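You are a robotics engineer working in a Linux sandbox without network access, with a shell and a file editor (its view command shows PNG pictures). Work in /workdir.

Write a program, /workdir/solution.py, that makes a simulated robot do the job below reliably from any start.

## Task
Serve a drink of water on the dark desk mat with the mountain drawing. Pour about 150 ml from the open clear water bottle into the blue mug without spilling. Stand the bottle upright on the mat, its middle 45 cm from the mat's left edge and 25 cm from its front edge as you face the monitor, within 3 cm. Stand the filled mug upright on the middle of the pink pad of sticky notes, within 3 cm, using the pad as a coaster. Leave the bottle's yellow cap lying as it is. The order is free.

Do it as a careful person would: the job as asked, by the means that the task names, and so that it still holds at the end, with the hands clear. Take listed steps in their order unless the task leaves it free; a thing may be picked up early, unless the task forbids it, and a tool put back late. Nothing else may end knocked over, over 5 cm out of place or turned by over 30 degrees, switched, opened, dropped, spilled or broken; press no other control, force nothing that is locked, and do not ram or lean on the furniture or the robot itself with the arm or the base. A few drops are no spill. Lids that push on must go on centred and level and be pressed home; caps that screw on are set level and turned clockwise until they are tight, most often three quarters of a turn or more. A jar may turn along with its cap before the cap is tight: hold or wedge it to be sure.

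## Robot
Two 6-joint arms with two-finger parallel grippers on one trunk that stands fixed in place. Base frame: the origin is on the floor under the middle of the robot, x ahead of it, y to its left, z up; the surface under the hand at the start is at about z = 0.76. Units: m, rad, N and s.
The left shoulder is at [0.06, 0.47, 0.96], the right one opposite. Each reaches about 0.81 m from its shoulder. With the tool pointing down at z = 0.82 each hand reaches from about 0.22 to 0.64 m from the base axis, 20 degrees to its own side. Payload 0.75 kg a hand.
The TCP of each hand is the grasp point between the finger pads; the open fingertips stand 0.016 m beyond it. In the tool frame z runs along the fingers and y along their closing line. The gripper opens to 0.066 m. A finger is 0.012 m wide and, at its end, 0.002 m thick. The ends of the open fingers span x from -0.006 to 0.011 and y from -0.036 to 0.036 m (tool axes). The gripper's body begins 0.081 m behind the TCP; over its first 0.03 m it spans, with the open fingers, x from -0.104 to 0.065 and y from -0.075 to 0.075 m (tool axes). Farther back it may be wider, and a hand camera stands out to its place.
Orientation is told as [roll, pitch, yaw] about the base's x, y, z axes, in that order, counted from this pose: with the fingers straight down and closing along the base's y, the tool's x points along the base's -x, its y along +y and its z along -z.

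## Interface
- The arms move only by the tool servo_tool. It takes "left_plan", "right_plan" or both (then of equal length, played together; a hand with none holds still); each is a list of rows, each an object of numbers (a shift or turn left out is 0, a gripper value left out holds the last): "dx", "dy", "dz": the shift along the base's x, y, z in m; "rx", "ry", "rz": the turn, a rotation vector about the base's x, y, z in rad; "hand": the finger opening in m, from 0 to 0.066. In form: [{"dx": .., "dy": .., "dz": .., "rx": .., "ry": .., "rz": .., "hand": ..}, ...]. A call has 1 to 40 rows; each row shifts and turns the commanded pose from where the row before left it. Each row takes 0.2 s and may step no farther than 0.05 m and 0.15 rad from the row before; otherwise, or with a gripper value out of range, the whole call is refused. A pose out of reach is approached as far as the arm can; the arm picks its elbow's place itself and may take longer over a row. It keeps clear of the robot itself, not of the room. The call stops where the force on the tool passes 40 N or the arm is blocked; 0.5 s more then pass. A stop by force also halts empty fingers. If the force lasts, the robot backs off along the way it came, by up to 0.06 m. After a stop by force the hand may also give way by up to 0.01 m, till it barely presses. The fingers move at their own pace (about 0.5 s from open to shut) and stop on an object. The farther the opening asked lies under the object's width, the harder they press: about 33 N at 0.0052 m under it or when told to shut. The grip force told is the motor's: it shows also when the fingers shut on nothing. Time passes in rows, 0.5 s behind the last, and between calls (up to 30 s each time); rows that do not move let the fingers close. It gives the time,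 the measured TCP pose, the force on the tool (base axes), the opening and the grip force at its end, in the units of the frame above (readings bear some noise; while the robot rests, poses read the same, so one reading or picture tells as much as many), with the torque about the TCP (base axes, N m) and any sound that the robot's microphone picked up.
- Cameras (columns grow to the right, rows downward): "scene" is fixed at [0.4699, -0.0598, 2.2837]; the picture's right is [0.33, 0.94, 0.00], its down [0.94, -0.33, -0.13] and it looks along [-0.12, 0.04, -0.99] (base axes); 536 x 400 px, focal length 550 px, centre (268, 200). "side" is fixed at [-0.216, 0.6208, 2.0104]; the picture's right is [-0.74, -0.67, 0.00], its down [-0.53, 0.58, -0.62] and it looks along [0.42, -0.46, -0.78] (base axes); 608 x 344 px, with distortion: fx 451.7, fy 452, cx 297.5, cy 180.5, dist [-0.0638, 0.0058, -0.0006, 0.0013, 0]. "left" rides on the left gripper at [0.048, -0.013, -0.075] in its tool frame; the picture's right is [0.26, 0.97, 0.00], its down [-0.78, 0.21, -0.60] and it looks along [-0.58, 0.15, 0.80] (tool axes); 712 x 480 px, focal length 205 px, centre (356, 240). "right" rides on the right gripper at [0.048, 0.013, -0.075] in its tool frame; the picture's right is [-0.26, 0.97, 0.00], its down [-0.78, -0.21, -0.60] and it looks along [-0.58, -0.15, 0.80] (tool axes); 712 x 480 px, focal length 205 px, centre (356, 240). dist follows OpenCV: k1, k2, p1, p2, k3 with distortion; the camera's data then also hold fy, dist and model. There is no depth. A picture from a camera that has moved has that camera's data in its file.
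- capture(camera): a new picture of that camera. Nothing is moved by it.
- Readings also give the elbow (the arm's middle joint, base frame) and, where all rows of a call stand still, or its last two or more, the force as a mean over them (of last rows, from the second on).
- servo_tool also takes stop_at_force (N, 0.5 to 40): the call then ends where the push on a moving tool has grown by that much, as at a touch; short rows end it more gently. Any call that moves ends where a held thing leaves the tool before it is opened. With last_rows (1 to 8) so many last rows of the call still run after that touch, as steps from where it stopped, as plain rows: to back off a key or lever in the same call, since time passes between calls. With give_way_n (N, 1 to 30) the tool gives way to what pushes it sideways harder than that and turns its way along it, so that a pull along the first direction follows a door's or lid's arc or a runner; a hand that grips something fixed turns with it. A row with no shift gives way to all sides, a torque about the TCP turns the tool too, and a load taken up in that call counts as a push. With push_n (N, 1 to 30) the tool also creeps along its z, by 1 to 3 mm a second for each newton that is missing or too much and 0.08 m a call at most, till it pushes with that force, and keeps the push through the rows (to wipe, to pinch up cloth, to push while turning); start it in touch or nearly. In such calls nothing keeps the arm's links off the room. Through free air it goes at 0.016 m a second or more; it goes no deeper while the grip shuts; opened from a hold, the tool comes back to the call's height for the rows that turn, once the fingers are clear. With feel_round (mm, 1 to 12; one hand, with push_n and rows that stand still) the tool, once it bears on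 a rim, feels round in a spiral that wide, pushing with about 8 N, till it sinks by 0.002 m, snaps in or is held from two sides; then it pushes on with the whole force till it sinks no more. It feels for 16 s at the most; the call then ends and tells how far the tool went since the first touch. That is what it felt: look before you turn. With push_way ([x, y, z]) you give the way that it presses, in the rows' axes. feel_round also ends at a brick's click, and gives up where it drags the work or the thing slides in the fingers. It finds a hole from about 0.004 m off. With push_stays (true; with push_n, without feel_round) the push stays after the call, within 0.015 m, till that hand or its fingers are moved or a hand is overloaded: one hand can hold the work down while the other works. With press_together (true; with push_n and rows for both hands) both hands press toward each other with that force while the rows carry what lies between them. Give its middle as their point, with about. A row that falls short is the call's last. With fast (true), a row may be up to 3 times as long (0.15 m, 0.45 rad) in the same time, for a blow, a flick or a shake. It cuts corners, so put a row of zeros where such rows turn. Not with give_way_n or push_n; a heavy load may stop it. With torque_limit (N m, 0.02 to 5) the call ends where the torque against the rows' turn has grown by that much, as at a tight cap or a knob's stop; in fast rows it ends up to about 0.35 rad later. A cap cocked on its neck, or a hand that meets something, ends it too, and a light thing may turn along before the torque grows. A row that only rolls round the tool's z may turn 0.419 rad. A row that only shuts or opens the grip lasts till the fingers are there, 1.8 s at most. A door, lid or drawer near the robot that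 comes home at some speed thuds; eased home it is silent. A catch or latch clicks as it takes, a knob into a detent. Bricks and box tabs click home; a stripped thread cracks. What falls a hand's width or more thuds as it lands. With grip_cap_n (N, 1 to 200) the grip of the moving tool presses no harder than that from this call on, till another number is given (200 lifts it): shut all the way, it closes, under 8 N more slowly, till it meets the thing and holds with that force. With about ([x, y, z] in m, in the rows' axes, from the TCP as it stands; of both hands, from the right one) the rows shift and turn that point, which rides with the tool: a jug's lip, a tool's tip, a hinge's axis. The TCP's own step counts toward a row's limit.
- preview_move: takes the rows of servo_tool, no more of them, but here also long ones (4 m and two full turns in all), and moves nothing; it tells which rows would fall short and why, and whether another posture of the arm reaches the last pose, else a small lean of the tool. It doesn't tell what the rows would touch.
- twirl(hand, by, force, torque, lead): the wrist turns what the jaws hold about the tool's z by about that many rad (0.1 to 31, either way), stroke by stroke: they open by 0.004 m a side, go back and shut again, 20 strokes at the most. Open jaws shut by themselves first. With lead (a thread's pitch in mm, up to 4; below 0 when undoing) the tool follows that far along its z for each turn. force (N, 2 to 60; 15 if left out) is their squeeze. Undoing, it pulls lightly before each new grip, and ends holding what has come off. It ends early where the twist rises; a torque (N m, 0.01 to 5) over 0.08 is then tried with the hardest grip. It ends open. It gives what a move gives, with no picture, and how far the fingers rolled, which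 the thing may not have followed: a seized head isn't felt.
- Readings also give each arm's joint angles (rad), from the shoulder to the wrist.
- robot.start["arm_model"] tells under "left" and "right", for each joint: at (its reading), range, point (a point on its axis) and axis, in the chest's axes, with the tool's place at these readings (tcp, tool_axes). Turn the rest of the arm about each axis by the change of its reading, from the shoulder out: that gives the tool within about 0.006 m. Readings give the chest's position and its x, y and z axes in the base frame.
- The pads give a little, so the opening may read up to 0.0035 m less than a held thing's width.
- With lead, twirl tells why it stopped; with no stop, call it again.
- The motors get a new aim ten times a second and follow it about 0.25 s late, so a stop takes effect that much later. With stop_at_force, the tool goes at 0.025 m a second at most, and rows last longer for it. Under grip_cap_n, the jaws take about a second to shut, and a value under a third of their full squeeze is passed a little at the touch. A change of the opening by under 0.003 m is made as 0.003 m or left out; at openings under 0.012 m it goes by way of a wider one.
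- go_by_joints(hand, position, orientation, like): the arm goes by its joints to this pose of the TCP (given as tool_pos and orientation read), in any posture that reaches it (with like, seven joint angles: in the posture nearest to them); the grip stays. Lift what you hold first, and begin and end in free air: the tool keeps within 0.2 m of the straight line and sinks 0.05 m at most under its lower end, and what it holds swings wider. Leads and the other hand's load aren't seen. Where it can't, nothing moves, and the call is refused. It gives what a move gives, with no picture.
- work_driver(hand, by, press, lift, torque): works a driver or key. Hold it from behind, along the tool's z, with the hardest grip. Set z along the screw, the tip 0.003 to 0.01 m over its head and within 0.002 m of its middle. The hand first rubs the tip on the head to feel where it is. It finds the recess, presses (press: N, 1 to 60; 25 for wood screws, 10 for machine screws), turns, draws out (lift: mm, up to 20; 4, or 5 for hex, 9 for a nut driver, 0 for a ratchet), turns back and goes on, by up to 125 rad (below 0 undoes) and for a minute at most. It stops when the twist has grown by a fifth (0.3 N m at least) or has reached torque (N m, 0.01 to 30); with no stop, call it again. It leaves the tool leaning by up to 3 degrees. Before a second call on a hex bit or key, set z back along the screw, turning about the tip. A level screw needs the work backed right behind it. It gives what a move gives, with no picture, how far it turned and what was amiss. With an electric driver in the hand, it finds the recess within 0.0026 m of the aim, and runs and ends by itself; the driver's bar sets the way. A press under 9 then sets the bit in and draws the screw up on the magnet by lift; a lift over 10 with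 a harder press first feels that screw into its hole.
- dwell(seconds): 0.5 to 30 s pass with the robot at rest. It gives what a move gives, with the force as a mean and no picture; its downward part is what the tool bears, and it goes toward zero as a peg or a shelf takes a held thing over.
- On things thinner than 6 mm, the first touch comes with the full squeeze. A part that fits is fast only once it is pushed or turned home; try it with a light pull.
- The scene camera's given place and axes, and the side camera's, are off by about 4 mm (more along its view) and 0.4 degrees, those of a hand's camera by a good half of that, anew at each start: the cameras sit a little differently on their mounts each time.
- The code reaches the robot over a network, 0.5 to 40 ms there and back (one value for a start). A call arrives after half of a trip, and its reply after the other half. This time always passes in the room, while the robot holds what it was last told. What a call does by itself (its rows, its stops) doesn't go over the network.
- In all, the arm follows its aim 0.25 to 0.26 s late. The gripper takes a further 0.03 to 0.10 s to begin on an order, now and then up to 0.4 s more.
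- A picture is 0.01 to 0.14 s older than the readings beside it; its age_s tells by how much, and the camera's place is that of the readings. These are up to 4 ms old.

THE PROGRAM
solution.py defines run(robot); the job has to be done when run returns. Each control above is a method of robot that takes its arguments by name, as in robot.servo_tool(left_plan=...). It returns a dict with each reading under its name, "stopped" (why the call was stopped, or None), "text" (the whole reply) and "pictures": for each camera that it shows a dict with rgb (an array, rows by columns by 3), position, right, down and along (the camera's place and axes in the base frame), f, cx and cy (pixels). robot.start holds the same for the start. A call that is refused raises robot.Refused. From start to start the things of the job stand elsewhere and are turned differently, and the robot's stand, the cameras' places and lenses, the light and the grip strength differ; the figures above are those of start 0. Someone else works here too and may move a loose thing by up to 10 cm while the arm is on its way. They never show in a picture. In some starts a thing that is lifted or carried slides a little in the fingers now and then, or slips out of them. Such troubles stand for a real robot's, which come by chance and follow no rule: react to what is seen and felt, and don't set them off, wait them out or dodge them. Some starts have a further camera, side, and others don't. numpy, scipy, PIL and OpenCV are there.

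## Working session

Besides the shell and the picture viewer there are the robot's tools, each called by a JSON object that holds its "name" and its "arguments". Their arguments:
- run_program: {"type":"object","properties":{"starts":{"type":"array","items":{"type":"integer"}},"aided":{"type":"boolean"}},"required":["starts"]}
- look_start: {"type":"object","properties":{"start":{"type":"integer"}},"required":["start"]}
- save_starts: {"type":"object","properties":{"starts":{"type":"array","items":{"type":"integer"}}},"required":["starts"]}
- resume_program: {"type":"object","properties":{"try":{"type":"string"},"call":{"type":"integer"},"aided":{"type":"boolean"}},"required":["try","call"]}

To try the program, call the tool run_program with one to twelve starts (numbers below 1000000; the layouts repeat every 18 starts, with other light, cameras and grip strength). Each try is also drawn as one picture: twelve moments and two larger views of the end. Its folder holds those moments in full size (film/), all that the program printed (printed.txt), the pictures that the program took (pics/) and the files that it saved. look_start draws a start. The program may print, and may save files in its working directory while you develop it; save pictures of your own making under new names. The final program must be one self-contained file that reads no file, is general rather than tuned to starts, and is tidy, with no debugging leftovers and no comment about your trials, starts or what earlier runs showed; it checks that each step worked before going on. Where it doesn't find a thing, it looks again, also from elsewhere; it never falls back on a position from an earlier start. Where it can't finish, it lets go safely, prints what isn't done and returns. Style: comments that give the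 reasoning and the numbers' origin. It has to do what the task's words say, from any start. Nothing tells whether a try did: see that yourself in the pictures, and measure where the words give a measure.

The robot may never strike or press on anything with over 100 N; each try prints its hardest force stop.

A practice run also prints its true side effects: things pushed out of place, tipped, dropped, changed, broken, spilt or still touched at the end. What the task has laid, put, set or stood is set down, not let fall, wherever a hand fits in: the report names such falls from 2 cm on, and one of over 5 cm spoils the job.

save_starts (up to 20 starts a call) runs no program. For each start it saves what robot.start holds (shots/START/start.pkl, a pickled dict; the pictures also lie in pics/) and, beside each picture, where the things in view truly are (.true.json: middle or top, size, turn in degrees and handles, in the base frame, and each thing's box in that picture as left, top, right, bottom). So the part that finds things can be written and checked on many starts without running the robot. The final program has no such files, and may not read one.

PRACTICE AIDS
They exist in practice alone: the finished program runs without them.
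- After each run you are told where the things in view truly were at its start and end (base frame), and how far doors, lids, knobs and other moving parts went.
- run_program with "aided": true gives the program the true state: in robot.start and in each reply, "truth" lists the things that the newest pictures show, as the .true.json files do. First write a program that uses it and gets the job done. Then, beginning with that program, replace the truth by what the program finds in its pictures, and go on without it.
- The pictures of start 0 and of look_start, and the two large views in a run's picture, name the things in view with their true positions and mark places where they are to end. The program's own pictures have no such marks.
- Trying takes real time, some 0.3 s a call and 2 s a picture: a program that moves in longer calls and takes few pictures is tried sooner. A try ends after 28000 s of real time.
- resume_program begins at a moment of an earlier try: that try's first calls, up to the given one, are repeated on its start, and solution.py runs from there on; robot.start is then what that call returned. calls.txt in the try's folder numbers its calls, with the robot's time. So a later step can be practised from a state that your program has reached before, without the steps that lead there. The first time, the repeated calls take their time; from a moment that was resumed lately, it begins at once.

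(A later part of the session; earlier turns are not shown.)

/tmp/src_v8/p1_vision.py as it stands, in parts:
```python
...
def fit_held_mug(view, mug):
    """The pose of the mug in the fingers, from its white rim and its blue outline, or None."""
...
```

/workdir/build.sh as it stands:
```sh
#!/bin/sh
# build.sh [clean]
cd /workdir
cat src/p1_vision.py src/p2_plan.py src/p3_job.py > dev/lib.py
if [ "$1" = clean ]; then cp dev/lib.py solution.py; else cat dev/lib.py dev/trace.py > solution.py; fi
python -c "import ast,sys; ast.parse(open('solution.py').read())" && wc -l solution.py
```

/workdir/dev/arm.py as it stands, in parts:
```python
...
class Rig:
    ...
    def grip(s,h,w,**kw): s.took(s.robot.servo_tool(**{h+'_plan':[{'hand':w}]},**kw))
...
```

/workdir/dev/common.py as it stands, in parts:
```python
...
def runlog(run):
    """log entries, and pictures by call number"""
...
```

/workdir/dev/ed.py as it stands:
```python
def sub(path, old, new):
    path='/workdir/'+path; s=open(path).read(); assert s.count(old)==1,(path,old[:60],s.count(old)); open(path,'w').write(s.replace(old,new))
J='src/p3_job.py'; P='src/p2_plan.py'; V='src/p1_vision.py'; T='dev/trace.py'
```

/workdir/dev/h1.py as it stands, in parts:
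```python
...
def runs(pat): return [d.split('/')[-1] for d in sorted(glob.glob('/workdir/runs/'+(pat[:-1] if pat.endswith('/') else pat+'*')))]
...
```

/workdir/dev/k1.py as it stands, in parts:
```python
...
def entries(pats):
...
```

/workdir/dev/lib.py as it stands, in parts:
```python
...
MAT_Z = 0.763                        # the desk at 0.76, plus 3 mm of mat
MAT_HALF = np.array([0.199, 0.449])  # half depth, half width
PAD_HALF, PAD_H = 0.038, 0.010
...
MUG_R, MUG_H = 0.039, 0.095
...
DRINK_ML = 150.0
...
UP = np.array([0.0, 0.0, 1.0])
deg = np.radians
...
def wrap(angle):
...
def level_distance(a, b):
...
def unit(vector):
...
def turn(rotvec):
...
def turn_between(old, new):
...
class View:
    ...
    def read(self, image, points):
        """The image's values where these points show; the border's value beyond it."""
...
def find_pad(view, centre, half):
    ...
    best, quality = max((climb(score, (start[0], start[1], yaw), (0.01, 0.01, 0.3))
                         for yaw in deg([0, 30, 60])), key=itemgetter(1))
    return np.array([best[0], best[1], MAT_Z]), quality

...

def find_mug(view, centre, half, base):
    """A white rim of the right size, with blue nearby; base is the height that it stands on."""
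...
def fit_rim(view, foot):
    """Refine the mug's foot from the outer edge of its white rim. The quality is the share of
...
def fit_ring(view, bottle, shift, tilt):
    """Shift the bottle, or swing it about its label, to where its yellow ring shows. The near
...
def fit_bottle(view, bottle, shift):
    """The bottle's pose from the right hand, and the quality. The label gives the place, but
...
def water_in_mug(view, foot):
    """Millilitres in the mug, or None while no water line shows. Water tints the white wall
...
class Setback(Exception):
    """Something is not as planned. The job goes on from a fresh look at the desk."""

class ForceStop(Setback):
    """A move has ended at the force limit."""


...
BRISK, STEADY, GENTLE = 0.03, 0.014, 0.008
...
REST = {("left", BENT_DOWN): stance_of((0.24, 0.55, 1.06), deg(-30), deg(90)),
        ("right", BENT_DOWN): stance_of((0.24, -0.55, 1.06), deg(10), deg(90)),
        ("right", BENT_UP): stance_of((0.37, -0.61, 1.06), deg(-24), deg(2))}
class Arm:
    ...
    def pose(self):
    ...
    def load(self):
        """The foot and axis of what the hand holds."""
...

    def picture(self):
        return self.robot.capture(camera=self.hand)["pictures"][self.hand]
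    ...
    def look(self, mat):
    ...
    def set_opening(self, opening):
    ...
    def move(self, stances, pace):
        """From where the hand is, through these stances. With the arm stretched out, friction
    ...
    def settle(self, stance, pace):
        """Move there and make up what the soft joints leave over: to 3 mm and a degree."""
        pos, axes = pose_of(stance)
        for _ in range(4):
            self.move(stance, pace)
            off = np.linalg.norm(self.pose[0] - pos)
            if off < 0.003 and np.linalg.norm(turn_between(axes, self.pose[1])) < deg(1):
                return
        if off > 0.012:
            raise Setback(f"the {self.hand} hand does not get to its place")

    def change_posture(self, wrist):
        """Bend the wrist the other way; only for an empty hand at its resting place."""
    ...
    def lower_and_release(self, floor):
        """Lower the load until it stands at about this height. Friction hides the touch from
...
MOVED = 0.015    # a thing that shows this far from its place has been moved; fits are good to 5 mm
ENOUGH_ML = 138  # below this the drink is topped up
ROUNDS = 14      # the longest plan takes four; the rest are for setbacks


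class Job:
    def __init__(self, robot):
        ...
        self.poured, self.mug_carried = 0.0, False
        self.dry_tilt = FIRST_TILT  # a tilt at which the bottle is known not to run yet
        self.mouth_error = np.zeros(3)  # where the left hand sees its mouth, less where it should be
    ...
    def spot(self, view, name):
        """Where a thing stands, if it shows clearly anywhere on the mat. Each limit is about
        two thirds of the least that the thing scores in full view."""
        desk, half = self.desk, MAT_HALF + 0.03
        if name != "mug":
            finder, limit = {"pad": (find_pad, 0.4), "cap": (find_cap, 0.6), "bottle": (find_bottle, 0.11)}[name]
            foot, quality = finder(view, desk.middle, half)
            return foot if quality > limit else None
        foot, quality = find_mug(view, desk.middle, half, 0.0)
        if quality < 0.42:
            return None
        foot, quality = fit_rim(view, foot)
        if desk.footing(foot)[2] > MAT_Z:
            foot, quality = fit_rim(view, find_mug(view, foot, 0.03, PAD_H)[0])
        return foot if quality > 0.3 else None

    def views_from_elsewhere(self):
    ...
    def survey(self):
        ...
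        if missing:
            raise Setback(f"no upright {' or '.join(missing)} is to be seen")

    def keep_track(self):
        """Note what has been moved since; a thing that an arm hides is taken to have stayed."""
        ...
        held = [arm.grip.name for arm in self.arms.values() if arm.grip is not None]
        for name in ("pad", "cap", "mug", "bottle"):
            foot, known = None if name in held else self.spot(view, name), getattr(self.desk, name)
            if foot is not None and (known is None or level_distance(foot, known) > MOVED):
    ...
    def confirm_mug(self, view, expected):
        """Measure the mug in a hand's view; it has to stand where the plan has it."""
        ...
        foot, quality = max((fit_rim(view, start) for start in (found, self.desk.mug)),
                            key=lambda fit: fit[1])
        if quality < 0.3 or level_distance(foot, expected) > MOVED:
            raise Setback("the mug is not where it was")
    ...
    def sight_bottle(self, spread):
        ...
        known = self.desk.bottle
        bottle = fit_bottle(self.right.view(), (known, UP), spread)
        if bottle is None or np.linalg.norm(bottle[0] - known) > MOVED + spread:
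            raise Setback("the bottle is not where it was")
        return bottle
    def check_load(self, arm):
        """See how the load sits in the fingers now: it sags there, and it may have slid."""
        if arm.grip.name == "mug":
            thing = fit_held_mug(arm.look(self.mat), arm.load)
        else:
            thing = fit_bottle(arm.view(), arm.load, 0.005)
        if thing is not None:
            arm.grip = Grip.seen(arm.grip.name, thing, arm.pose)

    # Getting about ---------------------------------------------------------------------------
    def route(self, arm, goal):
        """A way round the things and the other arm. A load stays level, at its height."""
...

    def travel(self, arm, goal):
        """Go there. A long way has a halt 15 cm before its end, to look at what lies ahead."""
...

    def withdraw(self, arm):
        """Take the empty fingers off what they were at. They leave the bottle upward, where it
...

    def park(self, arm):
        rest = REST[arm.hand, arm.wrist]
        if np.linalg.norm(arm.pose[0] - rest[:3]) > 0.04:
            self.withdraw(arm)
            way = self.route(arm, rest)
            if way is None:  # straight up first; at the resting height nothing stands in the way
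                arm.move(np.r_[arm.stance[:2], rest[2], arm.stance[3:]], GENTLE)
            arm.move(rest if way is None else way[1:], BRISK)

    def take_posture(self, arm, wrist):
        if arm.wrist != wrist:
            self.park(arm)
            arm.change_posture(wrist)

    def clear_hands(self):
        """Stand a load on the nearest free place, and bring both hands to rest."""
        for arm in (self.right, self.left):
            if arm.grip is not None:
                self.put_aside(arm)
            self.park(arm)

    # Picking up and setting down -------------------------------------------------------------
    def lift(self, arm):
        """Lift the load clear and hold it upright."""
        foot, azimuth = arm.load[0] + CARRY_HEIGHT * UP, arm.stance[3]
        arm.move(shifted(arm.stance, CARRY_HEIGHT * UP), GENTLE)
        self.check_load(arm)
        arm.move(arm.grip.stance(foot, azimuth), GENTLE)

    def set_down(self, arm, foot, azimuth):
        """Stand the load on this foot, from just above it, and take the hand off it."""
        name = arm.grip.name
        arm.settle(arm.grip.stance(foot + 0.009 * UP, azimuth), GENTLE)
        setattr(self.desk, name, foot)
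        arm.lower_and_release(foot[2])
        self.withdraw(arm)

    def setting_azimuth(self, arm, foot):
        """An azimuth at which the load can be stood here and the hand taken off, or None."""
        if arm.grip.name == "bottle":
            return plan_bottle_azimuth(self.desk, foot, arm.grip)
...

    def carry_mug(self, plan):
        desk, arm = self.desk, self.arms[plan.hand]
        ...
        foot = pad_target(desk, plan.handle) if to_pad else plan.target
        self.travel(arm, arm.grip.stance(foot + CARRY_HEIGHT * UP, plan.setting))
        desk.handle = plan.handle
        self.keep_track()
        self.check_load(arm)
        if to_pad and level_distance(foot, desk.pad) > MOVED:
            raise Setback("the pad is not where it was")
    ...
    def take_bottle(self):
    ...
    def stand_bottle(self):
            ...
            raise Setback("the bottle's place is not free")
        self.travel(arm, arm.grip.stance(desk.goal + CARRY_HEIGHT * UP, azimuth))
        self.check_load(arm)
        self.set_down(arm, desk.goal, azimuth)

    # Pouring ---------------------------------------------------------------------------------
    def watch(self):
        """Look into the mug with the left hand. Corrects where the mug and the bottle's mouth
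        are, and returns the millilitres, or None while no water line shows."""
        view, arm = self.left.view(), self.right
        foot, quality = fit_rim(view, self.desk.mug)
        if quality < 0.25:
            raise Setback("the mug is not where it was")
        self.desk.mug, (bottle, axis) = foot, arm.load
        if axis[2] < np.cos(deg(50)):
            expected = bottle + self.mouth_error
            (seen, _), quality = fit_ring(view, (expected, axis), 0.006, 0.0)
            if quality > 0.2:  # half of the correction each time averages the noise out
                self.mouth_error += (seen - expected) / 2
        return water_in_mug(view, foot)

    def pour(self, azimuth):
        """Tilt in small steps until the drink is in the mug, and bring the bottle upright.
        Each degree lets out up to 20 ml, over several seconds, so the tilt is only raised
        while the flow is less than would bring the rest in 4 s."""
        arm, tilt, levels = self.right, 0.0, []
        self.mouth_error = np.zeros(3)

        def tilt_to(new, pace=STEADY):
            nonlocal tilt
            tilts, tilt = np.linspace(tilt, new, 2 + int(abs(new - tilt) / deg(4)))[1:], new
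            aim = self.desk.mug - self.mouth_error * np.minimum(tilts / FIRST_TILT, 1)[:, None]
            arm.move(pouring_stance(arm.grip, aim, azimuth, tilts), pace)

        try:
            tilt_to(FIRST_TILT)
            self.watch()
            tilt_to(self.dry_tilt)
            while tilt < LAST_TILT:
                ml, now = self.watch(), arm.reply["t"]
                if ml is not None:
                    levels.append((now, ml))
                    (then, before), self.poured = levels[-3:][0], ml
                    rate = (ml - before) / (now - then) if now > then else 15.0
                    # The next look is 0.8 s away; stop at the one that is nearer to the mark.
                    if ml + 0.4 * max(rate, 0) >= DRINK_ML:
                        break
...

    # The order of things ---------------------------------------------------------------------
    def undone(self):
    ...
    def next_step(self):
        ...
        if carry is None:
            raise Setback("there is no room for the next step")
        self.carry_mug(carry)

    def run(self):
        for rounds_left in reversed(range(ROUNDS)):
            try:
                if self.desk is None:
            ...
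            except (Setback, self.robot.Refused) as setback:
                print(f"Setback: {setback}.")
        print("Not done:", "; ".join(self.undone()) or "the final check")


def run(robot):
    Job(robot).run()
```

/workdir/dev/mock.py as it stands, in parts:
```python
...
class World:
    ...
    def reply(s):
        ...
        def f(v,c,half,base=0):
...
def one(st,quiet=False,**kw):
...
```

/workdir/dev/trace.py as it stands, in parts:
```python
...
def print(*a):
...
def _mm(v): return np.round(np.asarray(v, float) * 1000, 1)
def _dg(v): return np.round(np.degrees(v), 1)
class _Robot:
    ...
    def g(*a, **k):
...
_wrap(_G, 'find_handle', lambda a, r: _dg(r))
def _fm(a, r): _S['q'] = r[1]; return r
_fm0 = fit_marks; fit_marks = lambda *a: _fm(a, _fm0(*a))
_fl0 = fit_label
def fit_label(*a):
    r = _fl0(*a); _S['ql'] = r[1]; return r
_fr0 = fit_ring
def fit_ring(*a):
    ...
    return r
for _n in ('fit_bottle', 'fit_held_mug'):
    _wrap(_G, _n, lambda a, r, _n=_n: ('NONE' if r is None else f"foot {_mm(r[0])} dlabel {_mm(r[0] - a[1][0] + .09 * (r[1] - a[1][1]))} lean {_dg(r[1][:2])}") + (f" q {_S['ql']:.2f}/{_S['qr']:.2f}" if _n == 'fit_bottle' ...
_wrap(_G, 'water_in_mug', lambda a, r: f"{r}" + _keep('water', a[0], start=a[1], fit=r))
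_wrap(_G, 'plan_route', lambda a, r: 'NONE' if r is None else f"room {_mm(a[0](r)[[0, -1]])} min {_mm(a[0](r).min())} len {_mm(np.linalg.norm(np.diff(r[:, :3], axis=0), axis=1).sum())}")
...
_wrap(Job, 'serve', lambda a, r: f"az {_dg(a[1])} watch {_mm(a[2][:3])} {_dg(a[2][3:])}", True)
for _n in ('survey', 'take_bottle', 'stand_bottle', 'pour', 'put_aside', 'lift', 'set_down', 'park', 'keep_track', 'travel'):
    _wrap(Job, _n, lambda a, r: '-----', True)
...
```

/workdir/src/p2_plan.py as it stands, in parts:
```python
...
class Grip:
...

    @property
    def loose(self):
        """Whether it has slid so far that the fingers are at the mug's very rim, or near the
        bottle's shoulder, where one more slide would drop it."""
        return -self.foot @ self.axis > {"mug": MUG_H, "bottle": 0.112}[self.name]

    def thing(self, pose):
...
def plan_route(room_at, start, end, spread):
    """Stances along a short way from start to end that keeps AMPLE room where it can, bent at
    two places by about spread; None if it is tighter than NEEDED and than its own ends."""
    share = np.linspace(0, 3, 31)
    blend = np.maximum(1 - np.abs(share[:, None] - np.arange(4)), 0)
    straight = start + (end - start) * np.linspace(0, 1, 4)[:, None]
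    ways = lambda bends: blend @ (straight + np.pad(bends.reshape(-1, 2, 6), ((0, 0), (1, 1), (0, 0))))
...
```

```bash
cd /workdir && python - <<'EOF'
import sys; sys.path.insert(0,'dev')
from ed import *
sub(P,'''        """Whether it has slid so far that the fingers are at the mug's very rim, or near the
        bottle's shoulder, where one more slide would drop it."""
        return -self.foot @ self.axis > {"mug": MUG_H, "bottle": 0.112}[self.name]
''','''        """Whether it has slid so far that it had better be taken anew: the mug hangs by its very
        rim, or the bottle sits so that the hand would crowd the mug in pouring."""
        height = -self.foot @ self.axis
        if self.name == "mug":
            return height > MUG_H
        return height > GRIP_HEIGHT + 0.022 or self.axis @ BOTTLE_GRIP.axis < np.cos(deg(12))
''')
sub(J,'''class ForceStop(Setback):
    """A move has ended at the force limit."""
''','''class Blocked(Setback):
    """A move has ended at the force limit, or makes no headway."""


class DeadEnd(Setback):
    """With the hands at rest, no next step is to be found."""
''')
s=open('/workdir/'+J).read().replace('ForceStop','Blocked'); open('/workdir/'+J,'w').write(s)
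sub(J,'''        for _ in range(4):
            self.move(stance, pace)
            off = np.linalg.norm(self.pose[0] - pos)
            if off < 0.003 and np.linalg.norm(turn_between(axes, self.pose[1])) < deg(1):
                return
        if off > 0.012:
            raise Setback(f"the {self.hand} hand does not get to its place")
''','''        for _ in range(4):
            before = np.linalg.norm(self.pose[0] - pos)
            self.move(stance, pace)
            off = np.linalg.norm(self.pose[0] - pos)
            if off < 0.003 and np.linalg.norm(turn_between(axes, self.pose[1])) < deg(1):
                return
            if off > max(0.012, 0.6 * before):
                raise Blocked(f"the {self.hand} hand does not get to its place")
''')
sub(J,'''    def picture(self):''','''    @property
    def resting(self):
        return np.linalg.norm(self.pose[0] - REST[self.hand, self.wrist][:3]) < 0.04

    def picture(self):''')
sub(J,'''        desk, half = self.desk, MAT_HALF + 0.03
        if name != "mug":
            finder, limit = {"pad": (find_pad, 0.4), "cap": (find_cap, 0.6), "bottle": (find_bottle, 0.11)}[name]
            foot, quality = finder(view, desk.middle, half)
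            return foot if quality > limit else None
        foot, quality = find_mug(view, desk.middle, half, 0.0)
        if quality < 0.42:
            return None
        foot, quality = fit_rim(view, foot)
        if desk.footing(foot)[2] > MAT_Z:
            foot, quality = fit_rim(view, find_mug(view, foot, 0.03, PAD_H)[0])
        return foot if quality > 0.3 else None
''','''        finder, limit = FINDERS[name]
        # The search ends where the shelf begins, since there are pink and yellow things on it.
        centre, half = self.desk.middle - [0.035, 0, 0], MAT_HALF + [0, 0.03]
        foot, quality = finder(view, centre, half)
        if quality < limit or np.any(np.abs(foot - centre)[:2] > half):
            return None
        if name != "mug":
            return foot
        foot, quality = fit_rim(view, foot)
        if self.desk.footing(foot)[2] > MAT_Z:
            foot, quality = fit_rim(view, find_mug(view, foot, 0.03, PAD_H)[0])
        return foot if quality > RIM_SEEN else None
''')
sub(J,'''        """Where a thing stands, if it shows clearly anywhere on the mat. Each limit is about
        two thirds of the least that the thing scores in full view."""''','''        """Where a thing stands, if it shows clearly anywhere on the mat."""''')
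sub(V,"def find_mug(view, centre, half, base):","def find_mug(view, centre, half, base=0.0):")
sub(J,'''ROUNDS = 14      # the longest plan takes four; the rest are for setbacks
''','''ROUNDS = 18      # the longest plan takes four; the rest are for setbacks
LEG = 0.13       # a load is looked at after this much way

# Least qualities: each is about two thirds of the least that the thing scores in full view.
FINDERS = {"pad": (find_pad, 0.45), "cap": (find_cap, 0.6), "mug": (find_mug, 0.42),
           "bottle": (find_bottle, 0.11)}
CLOSE_FITS = {"mug": (fit_mug, 0.45), "bottle": (fit_bottle, 0.85)}
RIM_SEEN = 0.3
''')
sub(J,'''            raise Setback(f"no upright {' or '.join(missing)} is to be seen")''','''            raise DeadEnd(f"no upright {' or '.join(missing)} is to be seen")''')
sub(J,'''        for name in ("pad", "cap", "mug", "bottle"):
            foot, known''','''        for name in FINDERS:
            foot, known''')
sub(J,'''                            key=lambda fit: fit[1])
        if quality < 0.3 or''','''                            key=itemgetter(1))
        if quality < RIM_SEEN or''')
sub(J,'''        bottle = fit_bottle(self.right.view(), (known, UP), spread)
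        if bottle is None or np.linalg.norm(bottle[0] - known) > MOVED + spread:
''','''        bottle, quality = fit_bottle(self.right.view(), (known, UP), spread)
        if quality < CLOSE_FITS["bottle"][1] or np.linalg.norm(bottle[0] - known) > MOVED + spread:
''')
sub(J,'''        if arm.grip.name == "mug":
            thing = fit_held_mug(arm.look(self.mat), arm.load)
        else:
            thing = fit_bottle(arm.view(), arm.load, 0.005)
        if thing is not None:
            arm.grip = Grip.seen(arm.grip.name, thing, arm.pose)
''','''        name = arm.grip.name
        view = arm.look(self.mat) if arm.wrist == BENT_DOWN else arm.view()
        (fit, limit), (foot, axis) = CLOSE_FITS[name], arm.load
        thing, quality = max((fit(view, (foot - slid * axis, axis), 0.004)
                              for slid in (0.0, 0.013, 0.028)), key=itemgetter(1))
        if quality > limit:
            arm.grip = Grip.seen(name, thing, arm.pose)
''')
a='''    def route(self, arm, goal):'''
s=open('/workdir/'+J).read(); i=s.index('    def travel(self, arm, goal):'); j=s.index('    def withdraw(self, arm):')
s=s[:i]+'''    def way_to(self, arm, goal):
        way = self.route(arm, goal)
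        if way is None:
            raise Setback(f"there is no way for the {arm.hand} hand")
        return way

    def travel(self, arm, goal):
        """Bring the empty hand there. A long way has a halt 15 cm before its end, to look at
        what lies ahead."""
        way = self.way_to(arm, goal)
        to_go = np.linalg.norm(way[:, :3] - goal[:3], axis=1)
        if to_go[0] > 0.22:
            arm.move(way[1:np.argmax(to_go < 0.15)], BRISK)
            self.keep_track()
            if arm.wrist == BENT_DOWN:
                arm.look(self.mat)
            way = self.way_to(arm, goal)
        arm.move(way[1:], BRISK)

    def carry(self, arm, foot, azimuth, even_loose=False):
        """Bring the load over this foot, with halts to look at it and at what lies ahead."""
        for _ in range(10):
            if arm.grip.loose and not even_loose:
                raise Setback(f"the {arm.grip.name} has slid in the fingers")
            here = np.r_[arm.load[0][:2], foot[2] + CARRY_HEIGHT]
            if abs(arm.load[0][2] - here[2]) > 0.008:  # it may even touch the mat
                arm.move(arm.grip.stance(here, arm.stance[3]), GENTLE)
            way = self.way_to(arm, arm.grip.stance(foot + CARRY_HEIGHT * UP, azimuth))
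            legs = 1 + int(np.linalg.norm(np.diff(way[:, :3], axis=0), axis=1).sum() / LEG)
            arm.move(way[1:1 + len(way) // legs], STEADY)
            self.keep_track()
            self.check_load(arm)
            if legs == 1:
                return
        raise Setback(f"the {arm.hand} hand does not get to the end of its way")

'''+s[j:]
i=s.index('    def park(self, arm):'); j=s.index('    def carry_mug(self, plan):')
s=s[:i]+'''    def park(self, arm):
        if not arm.resting:
            self.withdraw(arm)
            rest = REST[arm.hand, arm.wrist]
            way = self.route(arm, rest)
            if way is None:  # straight up first; at the resting height nothing stands in the way
                arm.move(np.r_[arm.stance[:2], rest[2], arm.stance[3:]], GENTLE)
            arm.move(rest if way is None else way[1:], BRISK)

    def take_posture(self, arm, wrist):
        if arm.wrist != wrist:
            self.park(arm)
            arm.change_posture(wrist)

    def clear_hands(self):
        """Stand a load on the nearest free place, and bring both hands to rest."""
        if not (self.left.resting and self.right.resting):
            self.keep_track()
        for arm in (self.right, self.left):
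            if arm.grip is not None:
                self.put_aside(arm)
            self.park(arm)

    # Picking up and setting down -------------------------------------------------------------
    def lift(self, arm):
        arm.move(shifted(arm.stance, CARRY_HEIGHT * UP), GENTLE)
        self.check_load(arm)

    def set_down(self, arm, foot, azimuth):
        """Stand the load on this foot, from just above it, and take the hand off it."""
        with suppress(Blocked):  # a load that has slid since the last look stands already
            arm.settle(arm.grip.stance(foot + 0.009 * UP, azimuth), GENTLE)
        setattr(self.desk, arm.grip.name, foot)
        arm.lower_and_release(foot[2])
        self.withdraw(arm)

    def setting_azimuth(self, arm, foot):
        """An azimuth at which the load can be stood here and the hand taken off, or None."""
        if arm.grip.name == "bottle":
            return plan_bottle_azimuth(self.desk, foot, arm.grip)
        azimuths, _, room = mug_room(self.desk, arm.hand, arm.grip, foot)
        twist = wrap(azimuths - arm.stance[3])
        room = np.minimum(room, handle_room(self.desk, foot, self.desk.handle + twist))
        best = best_of(room, 0.004 * np.abs(twist))
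        return best and azimuths[best[0]]

    def put_aside(self, arm):
        self.check_load(arm)
        spots = list(self.desk.free_spots(arm.grip.name, arm.load[0]))
        if arm.grip.name == "bottle" and not arm.grip.loose:
            spots.insert(0, self.desk.goal)
        for foot in spots:
            azimuth = self.setting_azimuth(arm, foot)
            if azimuth is None:
                continue
            if self.route(arm, arm.grip.stance(foot + CARRY_HEIGHT * UP, azimuth)) is not None:
                self.carry(arm, foot, azimuth, even_loose=True)
                return self.set_down(arm, foot, azimuth)
        self.set_down(arm, self.desk.footing(arm.load[0]), arm.stance[3])

'''+s[j:]
open('/workdir/'+J,'w').write(s)
sub(J,'''        self.travel(arm, arm.grip.stance(foot + CARRY_HEIGHT * UP, plan.setting))
        desk.handle = plan.handle
        self.keep_track()
        self.check_load(arm)
''','''        self.carry(arm, foot, plan.setting)
        desk.handle = plan.handle
''')
sub(J,'''        self.travel(arm, arm.grip.stance(desk.goal + CARRY_HEIGHT * UP, azimuth))
        self.check_load(arm)
''','''        self.carry(arm, desk.goal, azimuth)
''')
s=open('/workdir/'+J).read()
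i=s.index('    def watch(self):'); j=s.index('    # The order of things')
s=s[:i]+'''    def watch(self):
        """Look into the mug with the left hand. Corrects where the bottle's mouth is, and returns
        the millilitres, or None while no water line shows."""
        view, (bottle, axis) = self.left.view(), self.right.load
        foot, quality = fit_rim(view, self.desk.mug)
        if quality < RIM_SEEN or level_distance(foot, self.desk.mug) > 0.004:
            raise Setback("the mug is not where it was")  # the resting hand sees it to 1 mm
        if axis[2] < np.cos(deg(50)):
            expected = bottle + self.mouth_error
            (seen, _), quality = fit_ring(view, (expected, axis), 0.006, 0.0)
            if quality > 0.2:  # half of the correction each time averages the noise out
                self.mouth_error += (seen - expected) / 2
        return water_in_mug(view, foot)

    def tilt_to(self, tilt, azimuth, pace=STEADY):
        tilts = np.linspace(self.tilt, tilt, 2 + int(abs(tilt - self.tilt) / deg(4)))[1:]
        self.tilt, arm = tilt, self.right
        arm.move(pouring_way(self.desk, arm.grip, azimuth, tilts, self.mouth_error), pace)

    def meter_out(self, azimuth):
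        """Tilt in small steps until the drink is in the mug. Each degree lets out up to 20 ml,
        over several seconds, so the tilt is only raised while the flow is less than would bring
        the rest in 4 s."""
        levels = []
        while self.tilt < LAST_TILT:
            ml, now = self.watch(), self.right.reply["t"]
            if ml is not None:
                levels.append((now, ml))
                (then, before), self.poured = levels[-3:][0], ml
                rate = (ml - before) / (now - then) if now > then else 15.0
                # The next look is 0.8 s away; stop at the one that is nearer to the mark.
                if ml + 0.4 * max(rate, 0) >= DRINK_ML:
                    return
                step = deg(0.7) * (rate < np.clip((DRINK_ML - ml) / 4, 4, 15))
            elif levels:  # the line has been lost: wait for it, but never tilt on blindly
                step = 0.0
                if now > levels[-1][0] + 3:
                    return
            elif self.tilt < deg(92):
                step = deg(1.5) if self.tilt < deg(76) else deg(1)
            else:  # a level bottle has given all but 150 ml, seen or not
                raise Setback("no water shows in the mug")
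            self.tilt_to(self.tilt + step, azimuth)

    def pour(self, azimuth):
        """From upright to upright. The bottle has its last look before the hand nears the mug."""
        self.tilt, self.mouth_error = 0.0, np.zeros(3)
        try:
            self.tilt_to(deg(45), azimuth)
            self.check_load(self.right)
            if self.right.grip.loose:
                raise Setback("the bottle has slid in the fingers")
            self.tilt_to(FIRST_TILT, azimuth)
            self.watch()
            self.tilt_to(self.dry_tilt, azimuth)
            self.meter_out(azimuth)
            self.dry_tilt = max(self.tilt - deg(4), FIRST_TILT)
        finally:
            if self.right.grip is not None:
                self.tilt_to(self.tilt - deg(14), azimuth, BRISK)  # cuts the stream off
                self.tilt_to(0.0, azimuth)
        self.check_load(self.right)

    def serve(self, azimuth, watching):
        desk, arm, start = self.desk, self.right, self.desk.mug
        self.left.set_opening(WIDE_OPEN)
        self.travel(self.left, watching)
        self.confirm_mug(self.left.look(self.mat), start)
        self.take_bottle()
        self.keep_track()
        beside, _ = arm.grip.thing(pose_of(pouring_stance(arm.grip, desk.mug, azimuth, np.zeros(()))))
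        self.carry(arm, np.r_[beside[:2], desk.mug[2]], azimuth)
        self.confirm_mug(self.left.look(self.mat), start)
        for _ in range(3):
            self.pour(azimuth)
            self.poured = self.watch() or self.poured
            print(f"The mug holds {self.poured:.0f} ml.")
            if self.poured >= ENOUGH_ML:
                break
        self.stand_bottle()

'''+s[j:]
open('/workdir/'+J,'w').write(s)
sub(J,'''        self.dry_tilt = FIRST_TILT  # a tilt''','''        self.tilt = 0.0
        self.dry_tilt = FIRST_TILT  # a tilt''')
sub(J,'''            raise Setback("there is no room for the next step")''','''            raise DeadEnd("there is no room for the next step")''')
sub(J,'''    def run(self):
        for rounds_left''','''    def run(self):
        dead_ends = 0
        for rounds_left''')
sub(J,'''                print(f"Setback: {setback}.")
''','''                print(f"Setback: {setback}.")
                dead_ends += isinstance(setback, DeadEnd)
                if dead_ends == 3:
                    break
''')
sub(T,'''def _fm(a, r): _S['q'] = r[1]; return r
_fm0 = fit_marks; fit_marks = lambda *a: _fm(a, _fm0(*a))
_fl0 = fit_label
def fit_label(*a):
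    r = _fl0(*a); _S['ql'] = r[1]; return r
''','')
s=open('/workdir/'+T).read()
i=s.index("for _n in ('fit_bottle', 'fit_held_mug'):"); j=s.index("_wrap(_G, 'water_in_mug'")
s=s[:i]+'''for _n in ('fit_bottle', 'fit_mug'):
    _wrap(_G, _n, lambda a, r, _n=_n: f"foot {_mm(r[0][0])} dlabel {_mm(r[0][0] - a[1][0] + .09 * (r[0][1] - a[1][1]))} lean {_dg(r[0][1][:2])} q {r[1]:.2f}" + _keep(_n, a[0], start=a[1], fit=r[0], q=r[1]))
CLOSE_FITS = {k: (_G[f.__name__], l) for k, (f, l) in CLOSE_FITS.items()}
FINDERS = {k: (_G[f.__name__], l) for k, (f, l) in FINDERS.items()}
_wrap(Job, 'check_load', lambda a, r: f"{a[1].grip.name} height {_mm(-a[1].grip.foot @ a[1].grip.axis)} axis(tool) {_dg(a[1].grip.axis)} loose {a[1].grip.loose} foot {_mm(a[1].load[0])} tilt {_dg(np.arccos(a[1].load[1][2]))}")
_wrap(_G, 'pouring_way', lambda a, r: f"tilt {_dg(a[3][-1])} err {_mm(a[4])} raise {_mm((r - pouring_stance(a[1], a[0].mug - a[4] * np.minimum(a[3] / FIRST_TILT, 1)[:, None], a[2], a[3]))[:, 2].max())}")
'''+s[j:]
s=s.replace("'keep_track', 'travel'):","'keep_track', 'travel', 'carry'):")
open('/workdir/'+T,'w').write(s)
EOF
./build.sh; cat dev/mock.py
```

```text
1753 solution.py
"""Logic test: ideal arms, vision stubbed by the truth."""
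from common import *
import lib as L, sys, time, io, contextlib
from lib import *
np.set_printoptions(precision=3,suppress=True,linewidth=200)
class FakeView:
    def __init__(s,p): s.pos=np.array(p['position']); s.axes=np.eye(3)
    axes=np.eye(3)
    def placed(s,*a): return s
    def moved(s,*a): return s
class FakeMap:
    def __init__(s,*a): pass
    def locate(s,v,span): return None
class World:
    class Refused(Exception): pass
    def __init__(s,st,rng=None,move=None,slip=None):
        T=truth(st); T.setdefault('desk mat',dict(centre=[0.411,0.045,0])); f=lambda n:np.r_[T[n]['centre'][:2],MAT_Z]; mid=f('desk mat')
        s.d=Desk(mid,mid+[0.051,-0.001,0],f('sticky notes'),mid+[-0.061,-0.226,0],f('water bottle'),f('mug')-[0,0.018,0],np.pi/2)
        S=load(st); s.pose={h:[np.array(S[h+'_tool_pos']),Rot.from_euler('xyz',S[h+'_orientation']).as_matrix()@TOOL_DOWN] for h in SHOULDER}
        s.wrist={h:1 for h in SHOULDER}; s.w={h:.066 for h in SHOULDER}; s.held={h:None for h in SHOULDER}; s.t=0; s.ml=0; s.fill=rng.uniform(260,480) if rng else 355
        s.axis=dict(mug=UP,bottle=UP); s.calls=0; s.pics=0; s.min=(1,''); s.jm=1; s.move=move; s.rng=rng; s.slip=slip; s.steps=[]
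        s.cmd=dict(s.pose); s.fr={h:SLACK*rng.uniform(.2,1.8,6) for h in SHOULDER}; s.start=s.reply(); s.start['pictures']={c:dict(position=[0,0,0]) for c in('left','right','scene')}
    def reply(s):
        r=dict(stopped=None,t=s.t)
        for h in SHOULDER:
            p,R=s.pose[h]; r[h+'_tool_pos']=p.tolist(); r[h+'_orientation']=Rot.from_matrix(R@TOOL_DOWN.T).as_euler('xyz').tolist(); r[h+'_gripper_width']=s.w[h]; r[h+'_joint angles']=[0,0,0,0,0,s.wrist[h],0]
        return r
    def capture(s,camera): s.pics+=1; s.tick(.4); return dict(pictures={camera:dict(position=[0,0,0])})
    def go_by_joints(s,hand,position,orientation,like):
        s.pose[hand]=[np.array(position),Rot.from_euler('xyz',orientation).as_matrix()@TOOL_DOWN]; s.wrist[hand]=int(like[5]); s.cmd[hand]=s.pose[hand]; s.tick(3); return s.reply()
    def tick(s,dt):
        s.t+=dt; tilt=np.degrees(np.arccos(np.clip(s.axis['bottle'][2],-1,1)))
        keep=np.interp(tilt,[0,55,70,80,90,100],[600,520,450,355,150,10]); ex=s.fill-s.ml-keep
        if ex>0: s.ml+=min(ex,dt*0.06*ex**1.4)
    def nudge(s,name):
        for _ in range(200):
            a=s.rng.uniform(0,7); new=getattr(s.d,name)+heading(a)*s.rng.uniform(.04,.1); new[2]=MAT_Z
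            r=dict(mug=.04,bottle=.033,pad=.05)[name]; b=[np.r_[new+UP*z,r] for z in ((0.01,) if name=='pad' else (0.01,.05,.09) if name=='mug' else (.01,.1,.18))]
            if name=='mug': b.append(np.r_[s.d.handle_post(new+.05*UP,s.d.handle),.02])
            b=np.array(b); arms=np.vstack([arm_balls(h,joints_of(h,s.wrist[h],*s.pose[h]),.066) for h in SHOULDER])
            if s.d.gap(b,(name,'mat')+(('handle',) if name=='mug' else ()))>0.015 and np.all(np.abs(new-s.d.middle)[:2]<MAT_HALF-r) and gap_between(b,arms)>.02:
                setattr(s.d,name,new); print(f'   ## moved {name} to {new[:2]} at {s.t:.0f}'); return
    def servo_tool(s,**kw):
        (k,rows),=kw.items(); h=k[:-5]; s.calls+=1; assert 1<=len(rows)<=40
        for r in rows:
            d=np.array([r.get(k,0) for k in('dx','dy','dz')]); w=np.array([r.get(k,0) for k in('rx','ry','rz')]); assert np.linalg.norm(d)<=.05 and np.linalg.norm(w)<=.15
            s.cmd[h]=[s.cmd[h][0]+d,turn(w)@s.cmd[h][1]]; qc=joints_of(h,s.wrist[h],*s.cmd[h]); q=joints_of(h,s.wrist[h],*s.pose[h]); s.pose[h]=list(pose_from_joints(h,qc+np.clip(wrap(q-qc),-s.fr[h],s.fr[h]))); p,R=s.pose[h]
            if s.held[h]:
                g,hd=s.held[h]; f,a=g.thing((p,R)); fl=s.d.footing(f)[2] if g.name=='mug' else MAT_Z
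                if f[2]<fl: s.pose[h][0]=p+(fl-f[2])*UP; f[2]=fl
                setattr(s.d,g.name,f); s.axis[g.name]=a
                if g.name=='mug': s.d.handle=bearing(R@hd)
                if s.slip and s.slip[0]==g.name and f[2]>fl+.01 and a[2]>.99:
                    s.slip[1]-=1
                    if s.slip[1]<0: s.slip=None; s.held[h]=None; s.w[h]=0.; f[2]=fl; s.axis[g.name]=UP; print(f'   ## slipped {g.name}'); r=s.reply(); r['stopped']='left the tool'; return r
            if 'hand' in r:
                s.w[h]=r['hand']
                if r['hand']==0:
                    for n,wd,ok in(('mug',.004,abs(level_distance(p,s.d.mug)-.037)<.012),('bottle',.056,level_distance(p,s.d.bottle)<.01)):
                        if ok: s.held[h]=(Grip.seen(n,(getattr(s.d,n),UP),(p,R)),R.T@heading(s.d.handle)); s.w[h]=wd; s.steps.append(h[0]+n[0])
                else: s.held[h]=None
            q=joints_of(h,s.wrist[h],*s.pose[h]); s.jm=min(s.jm,joint_margin(q)) if s.t>12 else s.jm
            near=[n for n,rr in(('mug',.09),('bottle',.075)) if level_distance(p,getattr(s.d,n))<rr or (s.held[h] and s.held[h][0].name==n)]
            if s.axis['bottle'][2]<.99: near+=['bottle']
            o='left' if h=='right' else 'right'; b=arm_balls(h,q,s.w[h]); gap=min(s.d.gap(b,tuple(near)+(('handle',) if 'mug' in near else ())),gap_between(b,arm_balls(o,joints_of(o,s.wrist[o],*s.pose[o]),s.w[o])))
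            if s.held[h]: gap=min(gap,s.d.gap(placed_balls(s.held[h][0].balls,p,R),('mat','pad',s.held[h][0].name,'handle' if s.held[h][0].name=='mug' else '')))
            if s.t>12: s.min=min(s.min,(round(float(gap),3),f'{h}@{s.t:.0f}'))
            s.tick(.2)
            if s.move and not any(x and x[0].name==s.move[0] for x in s.held.values()) and level_distance(p,getattr(s.d,s.move[0]))<s.move[1] and s.t>12 and not (s.move[0]=='pad' and level_distance(s.d.mug,s.d.pad)<.06): s.nudge(s.move[0]); s.move=None
        s.tick(.5); return s.reply()
def install(w):
    L.View=FakeView; L.MatMap=FakeMap; L.find_mat=lambda v:(w.d.middle,0.,0.); L.mount_error=lambda v:np.zeros(3)
    def finder(n):
        def f(v,c,half,base=0):
            p=getattr(w.d,n)
            if n=='pad' and level_distance(w.d.mug,p)<.03: return c,0.
            return (np.r_[p[:2],MAT_Z+base],.9) if np.all(np.abs(p-c)[:2]<=half) else (c,0.)
        return f
    L.find_pad,L.find_cap,L.find_bottle,L.find_mug=map(finder,('pad','cap','bottle','mug'))
    L.fit_rim=lambda v,f,*a:(np.r_[w.d.mug[:2],f[2]],.8) if level_distance(f,w.d.mug)<.01 else (f,0.)
    L.find_handle=lambda v,f:w.d.handle
    L.fit_label=lambda v,b,*a:((w.d.bottle,w.axis['bottle']),.6) if np.linalg.norm(b[0]-w.d.bottle)<.02 else (b,0.)
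    L.fit_ring=L.fit_label; L.fit_held_mug=lambda v,m:(w.d.mug,w.axis['mug']); L.fit_bottle=lambda v,b,s:(w.d.bottle,w.axis['bottle']) if np.linalg.norm(b[0]-w.d.bottle)<.02 else None
    L.water_in_mug=lambda v,f:w.ml if w.ml>30 else None
def one(st,quiet=False,**kw):
    w=World(st,**kw); install(w); t=time.time(); out=io.StringIO()
    with contextlib.redirect_stdout(out): L.run(w)
    ok='Done' in out.getvalue()
    if not quiet or not ok or w.min[0]<.005: print('    '+out.getvalue().replace('\n',' | ')[:400])
    print(st,'OK ' if ok else 'BAD',' '.join(w.steps),f'ml {w.ml:.0f} fill {w.fill:.0f} t {w.t:.0f} calls {w.calls} pics {w.pics} gap {w.min} jm {w.jm:.2f} cpu {time.time()-t:.0f}',flush=True)
    return ok
if __name__=='__main__':
    mode=sys.argv[1]; seed=int(sys.argv[2]); sts=list(map(int,sys.argv[3:])) or range(18)
    for st in sts:
        rng=np.random.default_rng(st+100*seed)
        if mode=='plain': one(st,True,rng=rng)
        elif mode=='slip': one(st,True,rng=rng,slip=[['mug','bottle'][rng.integers(2)],rng.integers(0,25)])
        else: one(st,True,rng=rng,move=(mode,rng.uniform(.12,.35)))
```

```bash
cd /workdir && python - <<'EOF'
import sys; sys.path.insert(0,'dev')
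from ed import *
sub(J,'''        self.keep_track()
        beside, _ =''','''        self.keep_track()
        self.confirm_mug(self.left.look(self.mat), start)
        beside, _ =''')
sub(P,'''    two places by about spread; None if it is tighter than NEEDED and than its own ends."""
''','''    two places by about spread; None if it is tighter than NEEDED and than its own ends."""
    if room_at(end) < 0:
        return None
''')
sub('dev/mock.py',"""    L.fit_ring=L.fit_label; L.fit_held_mug=lambda v,m:(w.d.mug,w.axis['mug']); L.fit_bottle=lambda v,b,s:(w.d.bottle,w.axis['bottle']) if np.linalg.norm(b[0]-w.d.bottle)<.02 else None
""","""    L.fit_ring=L.fit_label; L.fit_mug=lambda v,m,s:((w.d.mug,w.axis['mug']),.9); L.fit_bottle=lambda v,b,s:((w.d.bottle,w.axis['bottle']),1.4) if np.linalg.norm(b[0]-w.d.bottle)<.02 else (b,0.)
    for T in (L.FINDERS,L.CLOSE_FITS):
        for k in T: T[k]=(getattr(L,('find_' if T is L.FINDERS else 'fit_')+k),T[k][1])
""")
sub('dev/mock.py',"""                if s.slip and s.slip[0]==g.name and f[2]>fl+.01 and a[2]>.99:
""","""                if s.slide and f[2]>fl+.01 and a[2]>.8 and s.rng.random()<s.slide:
                    d=min(f[2]-fl,s.rng.uniform(.005,.035)); Rr=turn([0,-5*d*(g.name=='bottle'),0]); print(f'   ## slid {g.name} {d*1000:.0f}'); s.held[h]=(Grip.seen(g.name,(Rr@(g.foot-d*g.axis),Rr@g.axis),(np.zeros(3),np.eye(3))),hd)
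                if s.slip and s.slip[0]==g.name and f[2]>fl+.01 and a[2]>.99:
""")
sub('dev/mock.py',"move=None,slip=None):\n","move=None,slip=None,slide=0):\n        s.slide=slide\n")
sub('dev/mock.py',"        elif mode=='slip'","        elif mode=='slide': one(st,False,rng=rng,slide=.012)\n        elif mode=='slip'")
EOF
./build.sh; cat > dev/k8.py <<'EOF'
from k1 import *
rng=np.random.default_rng(0); qs=[]; 
for i,(run,e,v,sp,tr) in enumerate(entries(['008'])):
    if i%4: continue
    f,u=e['start']; side=unit(np.cross(UP,f-v.pos)); s=f+side*rng.choice([-1,1])*rng.uniform(.045,.1)
    b,q=lib.fit_bottle(v,(s,u),sp); qs.append((round(q,2),round(level_distance(b[0],s)*1000),round(level_distance(b[0],f)*1000)))
print(sorted(qs))
for run in runs('008'):
    d,L,P=runlog(run+'/'); w=[e for e in L if e['kind']=='water']; 
    if w: F=np.array([e['start'] for e in w]); print(run,(np.percentile(level_distance(F,F[0]),[50,100])*1000).round(1),end='; ')
EOF
cd dev; (OMP_NUM_THREADS=1 python k8.py > /tmp/ka.txt & OMP_NUM_THREADS=1 python mock.py plain 1; wait); cat /tmp/ka.txt
```

```text
1756 solution.py
0 OK  lm rb ml 150 fill 444 t 137 calls 81 pics 74 gap (0.013, 'right@91') jm 0.26 cpu 1
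1 OK  lm rb ml 154 fill 468 t 137 calls 80 pics 74 gap (0.012, 'right@111') jm 0.27 cpu 1
2 OK  lm rb ml 153 fill 295 t 144 calls 87 pics 80 gap (0.012, 'right@118') jm 0.31 cpu 1
3 OK  lm rb ml 152 fill 329 t 146 calls 86 pics 79 gap (0.013, 'right@95') jm 0.26 cpu 1
4 OK  lm rb ml 151 fill 444 t 147 calls 84 pics 78 gap (0.013, 'right@133') jm 0.31 cpu 2
5 OK  lm rb ml 156 fill 400 t 142 calls 81 pics 77 gap (0.013, 'right@103') jm 0.25 cpu 2
6 OK  lm rb ml 151 fill 476 t 141 calls 82 pics 76 gap (0.012, 'right@100') jm 0.26 cpu 2
7 OK  lm rb ml 153 fill 403 t 136 calls 81 pics 75 gap (0.005, 'right@107') jm 0.27 cpu 2
8 OK  lm rb rm ml 151 fill 448 t 179 calls 100 pics 94 gap (0.01, 'right@99') jm 0.25 cpu 3
9 OK  lm rb rm ml 151 fill 380 t 172 calls 101 pics 89 gap (0.012, 'right@112') jm 0.29 cpu 2
10 OK  lm rb rm ml 151 fill 465 t 169 calls 96 pics 87 gap (0.014, 'right@93') jm 0.26 cpu 2
11 OK  lm rb ml 151 fill 294 t 155 calls 90 pics 89 gap (0.013, 'right@101') jm 0.28 cpu 3
12 OK  rb lm ml 152 fill 286 t 156 calls 95 pics 91 gap (0.007, 'right@92') jm 0.20 cpu 1
13 OK  lm rb ml 150 fill 276 t 148 calls 88 pics 84 gap (0.014, 'right@114') jm 0.25 cpu 1
14 OK  lm rb ml 157 fill 420 t 138 calls 82 pics 76 gap (0.011, 'right@92') jm 0.30 cpu 2
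15 OK  lm rb rm ml 149 fill 415 t 177 calls 103 pics 93 gap (0.006, 'right@111') jm 0.25 cpu 3
16 OK  rb rm ml 150 fill 298 t 147 calls 85 pics 85 gap (0.011, 'right@60') jm 0.25 cpu 3
17 OK  lm rb ml 155 fill 453 t 136 calls 78 pics 74 gap (0.01, 'right@106') jm 0.26 cpu 1
[(0.48, 2, 80), (0.51, 11, 65), (0.52, 8, 68), (0.54, 6, 97), (0.56, 36, 64), (0.61, 6, 80), (0.64, 4, 70), (0.65, 13, 111), (0.66, 12, 78), (0.67, 20, 37), (0.7, 12, 70), (0.71, 3, 97), (0.72, 17, 42), (0.72, 23, 67), (0.73, 9, 68), (0.76, 2, 81), (0.76, 3, 68), (0.77, 10, 67), (0.77, 14, 93), (0.8, 2, 83), (0.8, 7, 84), (0.8, 11, 83), (0.82, 25, 98), (0.86, 11, 57), (1.11, 19, 37), (1.37, 61, 1), (1.42, 30, 22)]
008_start11 [ 6.3 14.5]; 008_start13 [0.7 1.3]; 008_start14 [10.9 14.4]; 008_start15 [0.6 1.2]; 008_start17 [0.4 0.9]; 008_start19 [0.5 0.9]; 008_start20 [0.6 1.2]; 008_start26 [0.3 0.9]; 008_start3 [0.8 1.5]; 008_start34 [0.7 1.5]; 008_start5 [0.8 1.6]; 008_start7 [0.2 0.7]; 
```

```bash
cd /workdir && sed -i 's/"bottle": (fit_bottle, 0.85)/"bottle": (fit_bottle, 0.9)/' src/p3_job.py && ./build.sh && cd dev && export OMP_NUM_THREADS=1 && ((python mock.py slide 1; python mock.py slip 1; python mock.py pad 1) > /tmp/ka.txt 2>&1 & (python mock.py mug 1; python mock.py bottle 1) > /tmp/kb.txt 2>&1; wait); cut -c1-330 /tmp/ka.txt | head -40;  grep -h -B1 BAD /tmp/ka.txt /tmp/kb.txt | cut -c1-500; grep -c OK /tmp/ka.txt /tmp/kb.txt; grep -h "gap (-" /tmp/ka.txt /tmp/kb.txt; tail -3 /tmp/ka.txt /tmp/kb.txt
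```

```text
1756 solution.py
    The mug holds 150 ml. | Done: the drink is served. | 
0 OK  lm rb ml 150 fill 444 t 137 calls 81 pics 74 gap (0.013, 'right@91') jm 0.26 cpu 1
    The mug holds 154 ml. | Done: the drink is served. | 
1 OK  lm rb ml 154 fill 468 t 137 calls 80 pics 74 gap (0.012, 'right@111') jm 0.27 cpu 1
    The mug holds 153 ml. | Done: the drink is served. | 
2 OK  lm rb ml 153 fill 295 t 144 calls 87 pics 80 gap (0.012, 'right@118') jm 0.31 cpu 1
       ## slid mug 24 | The mug holds 152 ml. | Done: the drink is served. | 
3 OK  lm rb ml 152 fill 329 t 145 calls 86 pics 79 gap (0.013, 'right@94') jm 0.26 cpu 1
    The mug holds 151 ml. | Done: the drink is served. | 
4 OK  lm rb ml 151 fill 444 t 147 calls 84 pics 78 gap (0.013, 'right@133') jm 0.31 cpu 2
    The mug holds 156 ml. | Done: the drink is served. | 
5 OK  lm rb ml 156 fill 400 t 142 calls 81 pics 77 gap (0.013, 'right@103') jm 0.25 cpu 2
       ## slid mug 26 | Setback: the mug has slid in the fingers. | The mug holds 151 ml. | Done: the drink is served. | 
6 OK  lm rm rb ml 151 fill 476 t 168 calls 101 pics 87 gap (0.013, 'right@140') jm 0.26 cpu 2
    The mug holds 153 ml. | Done: the drink is served. | 
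7 OK  lm rb ml 153 fill 403 t 136 calls 81 pics 75 gap (0.005, 'right@107') jm 0.27 cpu 2
    The mug holds 151 ml. | Done: the drink is served. | 
8 OK  lm rb rm ml 151 fill 448 t 179 calls 100 pics 94 gap (0.01, 'right@99') jm 0.25 cpu 3
       ## slid bottle 25 | Setback: the bottle has slid in the fingers. |    ## slid bottle 23 | The mug holds 153 ml. | Setback: the bottle has slid in the fingers. | Setback: the bottle is not in the right hand. | Setback: the bottle is not in the right hand. | Setback: the bottle is not in the right hand. | Setback: the bottl
9 BAD lm rb rb ml 153 fill 380 t 537 calls 280 pics 247 gap (-0.009, 'right@515') jm 0.11 cpu 12
    The mug holds 151 ml. | Done: the drink is served. | 
10 OK  lm rb rm ml 151 fill 465 t 169 calls 96 pics 87 gap (0.014, 'right@93') jm 0.26 cpu 2
       ## slid bottle 16 | The mug holds 151 ml. | Done: the drink is served. | 
11 OK  lm rb ml 151 fill 294 t 156 calls 91 pics 89 gap (0.013, 'right@101') jm 0.29 cpu 3
    The mug holds 152 ml. |    ## slid mug 26 | Setback: the mug has slid in the fingers. | Done: the drink is served. | 
12 OK  rb lm rm ml 152 fill 286 t 189 calls 115 pics 104 gap (0.007, 'right@92') jm 0.20 cpu 2
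       ## slid bottle 22 | The mug holds 150 ml. | Done: the drink is served. | 
13 OK  lm rb ml 150 fill 276 t 149 calls 89 pics 84 gap (0.014, 'right@114') jm 0.27 cpu 2
       ## slid mug 8 |    ## slid bottle 30 | Setback: the bottle has slid in the fingers. | The mug holds 155 ml. | Done: the drink is served. | 
14 OK  lm rb rb ml 155 fill 420 t 197 calls 111 pics 100 gap (0.012, 'right@151') jm 0.26 cpu 4
       ## slid mug 5 | The mug holds 149 ml. | Done: the drink is served. | 
15 OK  lm rb rm ml 149 fill 415 t 176 calls 103 pics 93 gap (0.006, 'right@111') jm 0.25 cpu 4
       ## slid bottle 15 |    ## slid bottle 33 | The mug holds 155 ml. | The bottle now stands at [ 0.476 -0.205]. |    ## slid mug 22 | Setback: the mug has slid in the fingers. | Done: the drink is served. | 
16 OK  rb rm rm ml 155 fill 298 t 177 calls 105 pics 99 gap (0.014, 'right@65') jm 0.32 cpu 4
    The mug holds 155 ml. | Done: the drink is served. | 
17 OK  lm rb ml 155 fill 453 t 136 calls 78 pics 74 gap (0.01, 'right@106') jm 0.26 cpu 2
    The mug holds 154 ml. |    ## slipped bottle | Setback: the bottle is not in the right hand. | The bottle now stands at [ 0.443 -0.036]. | Done: the drink is served. | 
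0 OK  lm rb rb ml 154 fill 391 t 168 calls 101 pics 90 gap (0.004, 'right@112') jm 0.26 cpu 3
1 OK  lm rb ml 155 fill 339 t 141 calls 84 pics 79 gap (0.009, 'right@111') jm 0.26 cpu 2
2 OK  lm lm rb ml 149 fill 389 t 152 calls 89 pics 80 gap (0.005, 'right@125') jm 0.29 cpu 2
       ## slid bottle 25 | Setback: the bottle has slid in the fingers. |    ## slid bottle 23 | The mug holds 153 ml. | Setback: the bottle has slid in the fingers. | Setback: the bottle is not in the right hand. | Setback: the bottle is not in the right hand. | Setback: the bottle is not in the right hand. | Setback: the bottle is not in the right hand. | Setback: the bottle is not in the right hand
9 BAD lm rb rb ml 153 fill 380 t 537 calls 280 pics 247 gap (-0.009, 'right@515') jm 0.11 cpu 12
--
       ## moved pad to [ 0.408 -0.188] at 14 | The pad now stands at [ 0.408 -0.188]. | The mug holds 153 ml. | Setback: there is no room for the next step. | Setback: there is no room for the next step. | Setback: there is no room for the next step. | Not done: stand the mug on the pad | 
8 BAD lm rb ml 153 fill 399 t 147 calls 84 pics 84 gap (0.012, 'right@115') jm 0.25 cpu 8
/tmp/ka.txt:52
/tmp/kb.txt:36
9 BAD lm rb rb ml 153 fill 380 t 537 calls 280 pics 247 gap (-0.009, 'right@515') jm 0.11 cpu 12tail: option used in invalid context -- 3
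```

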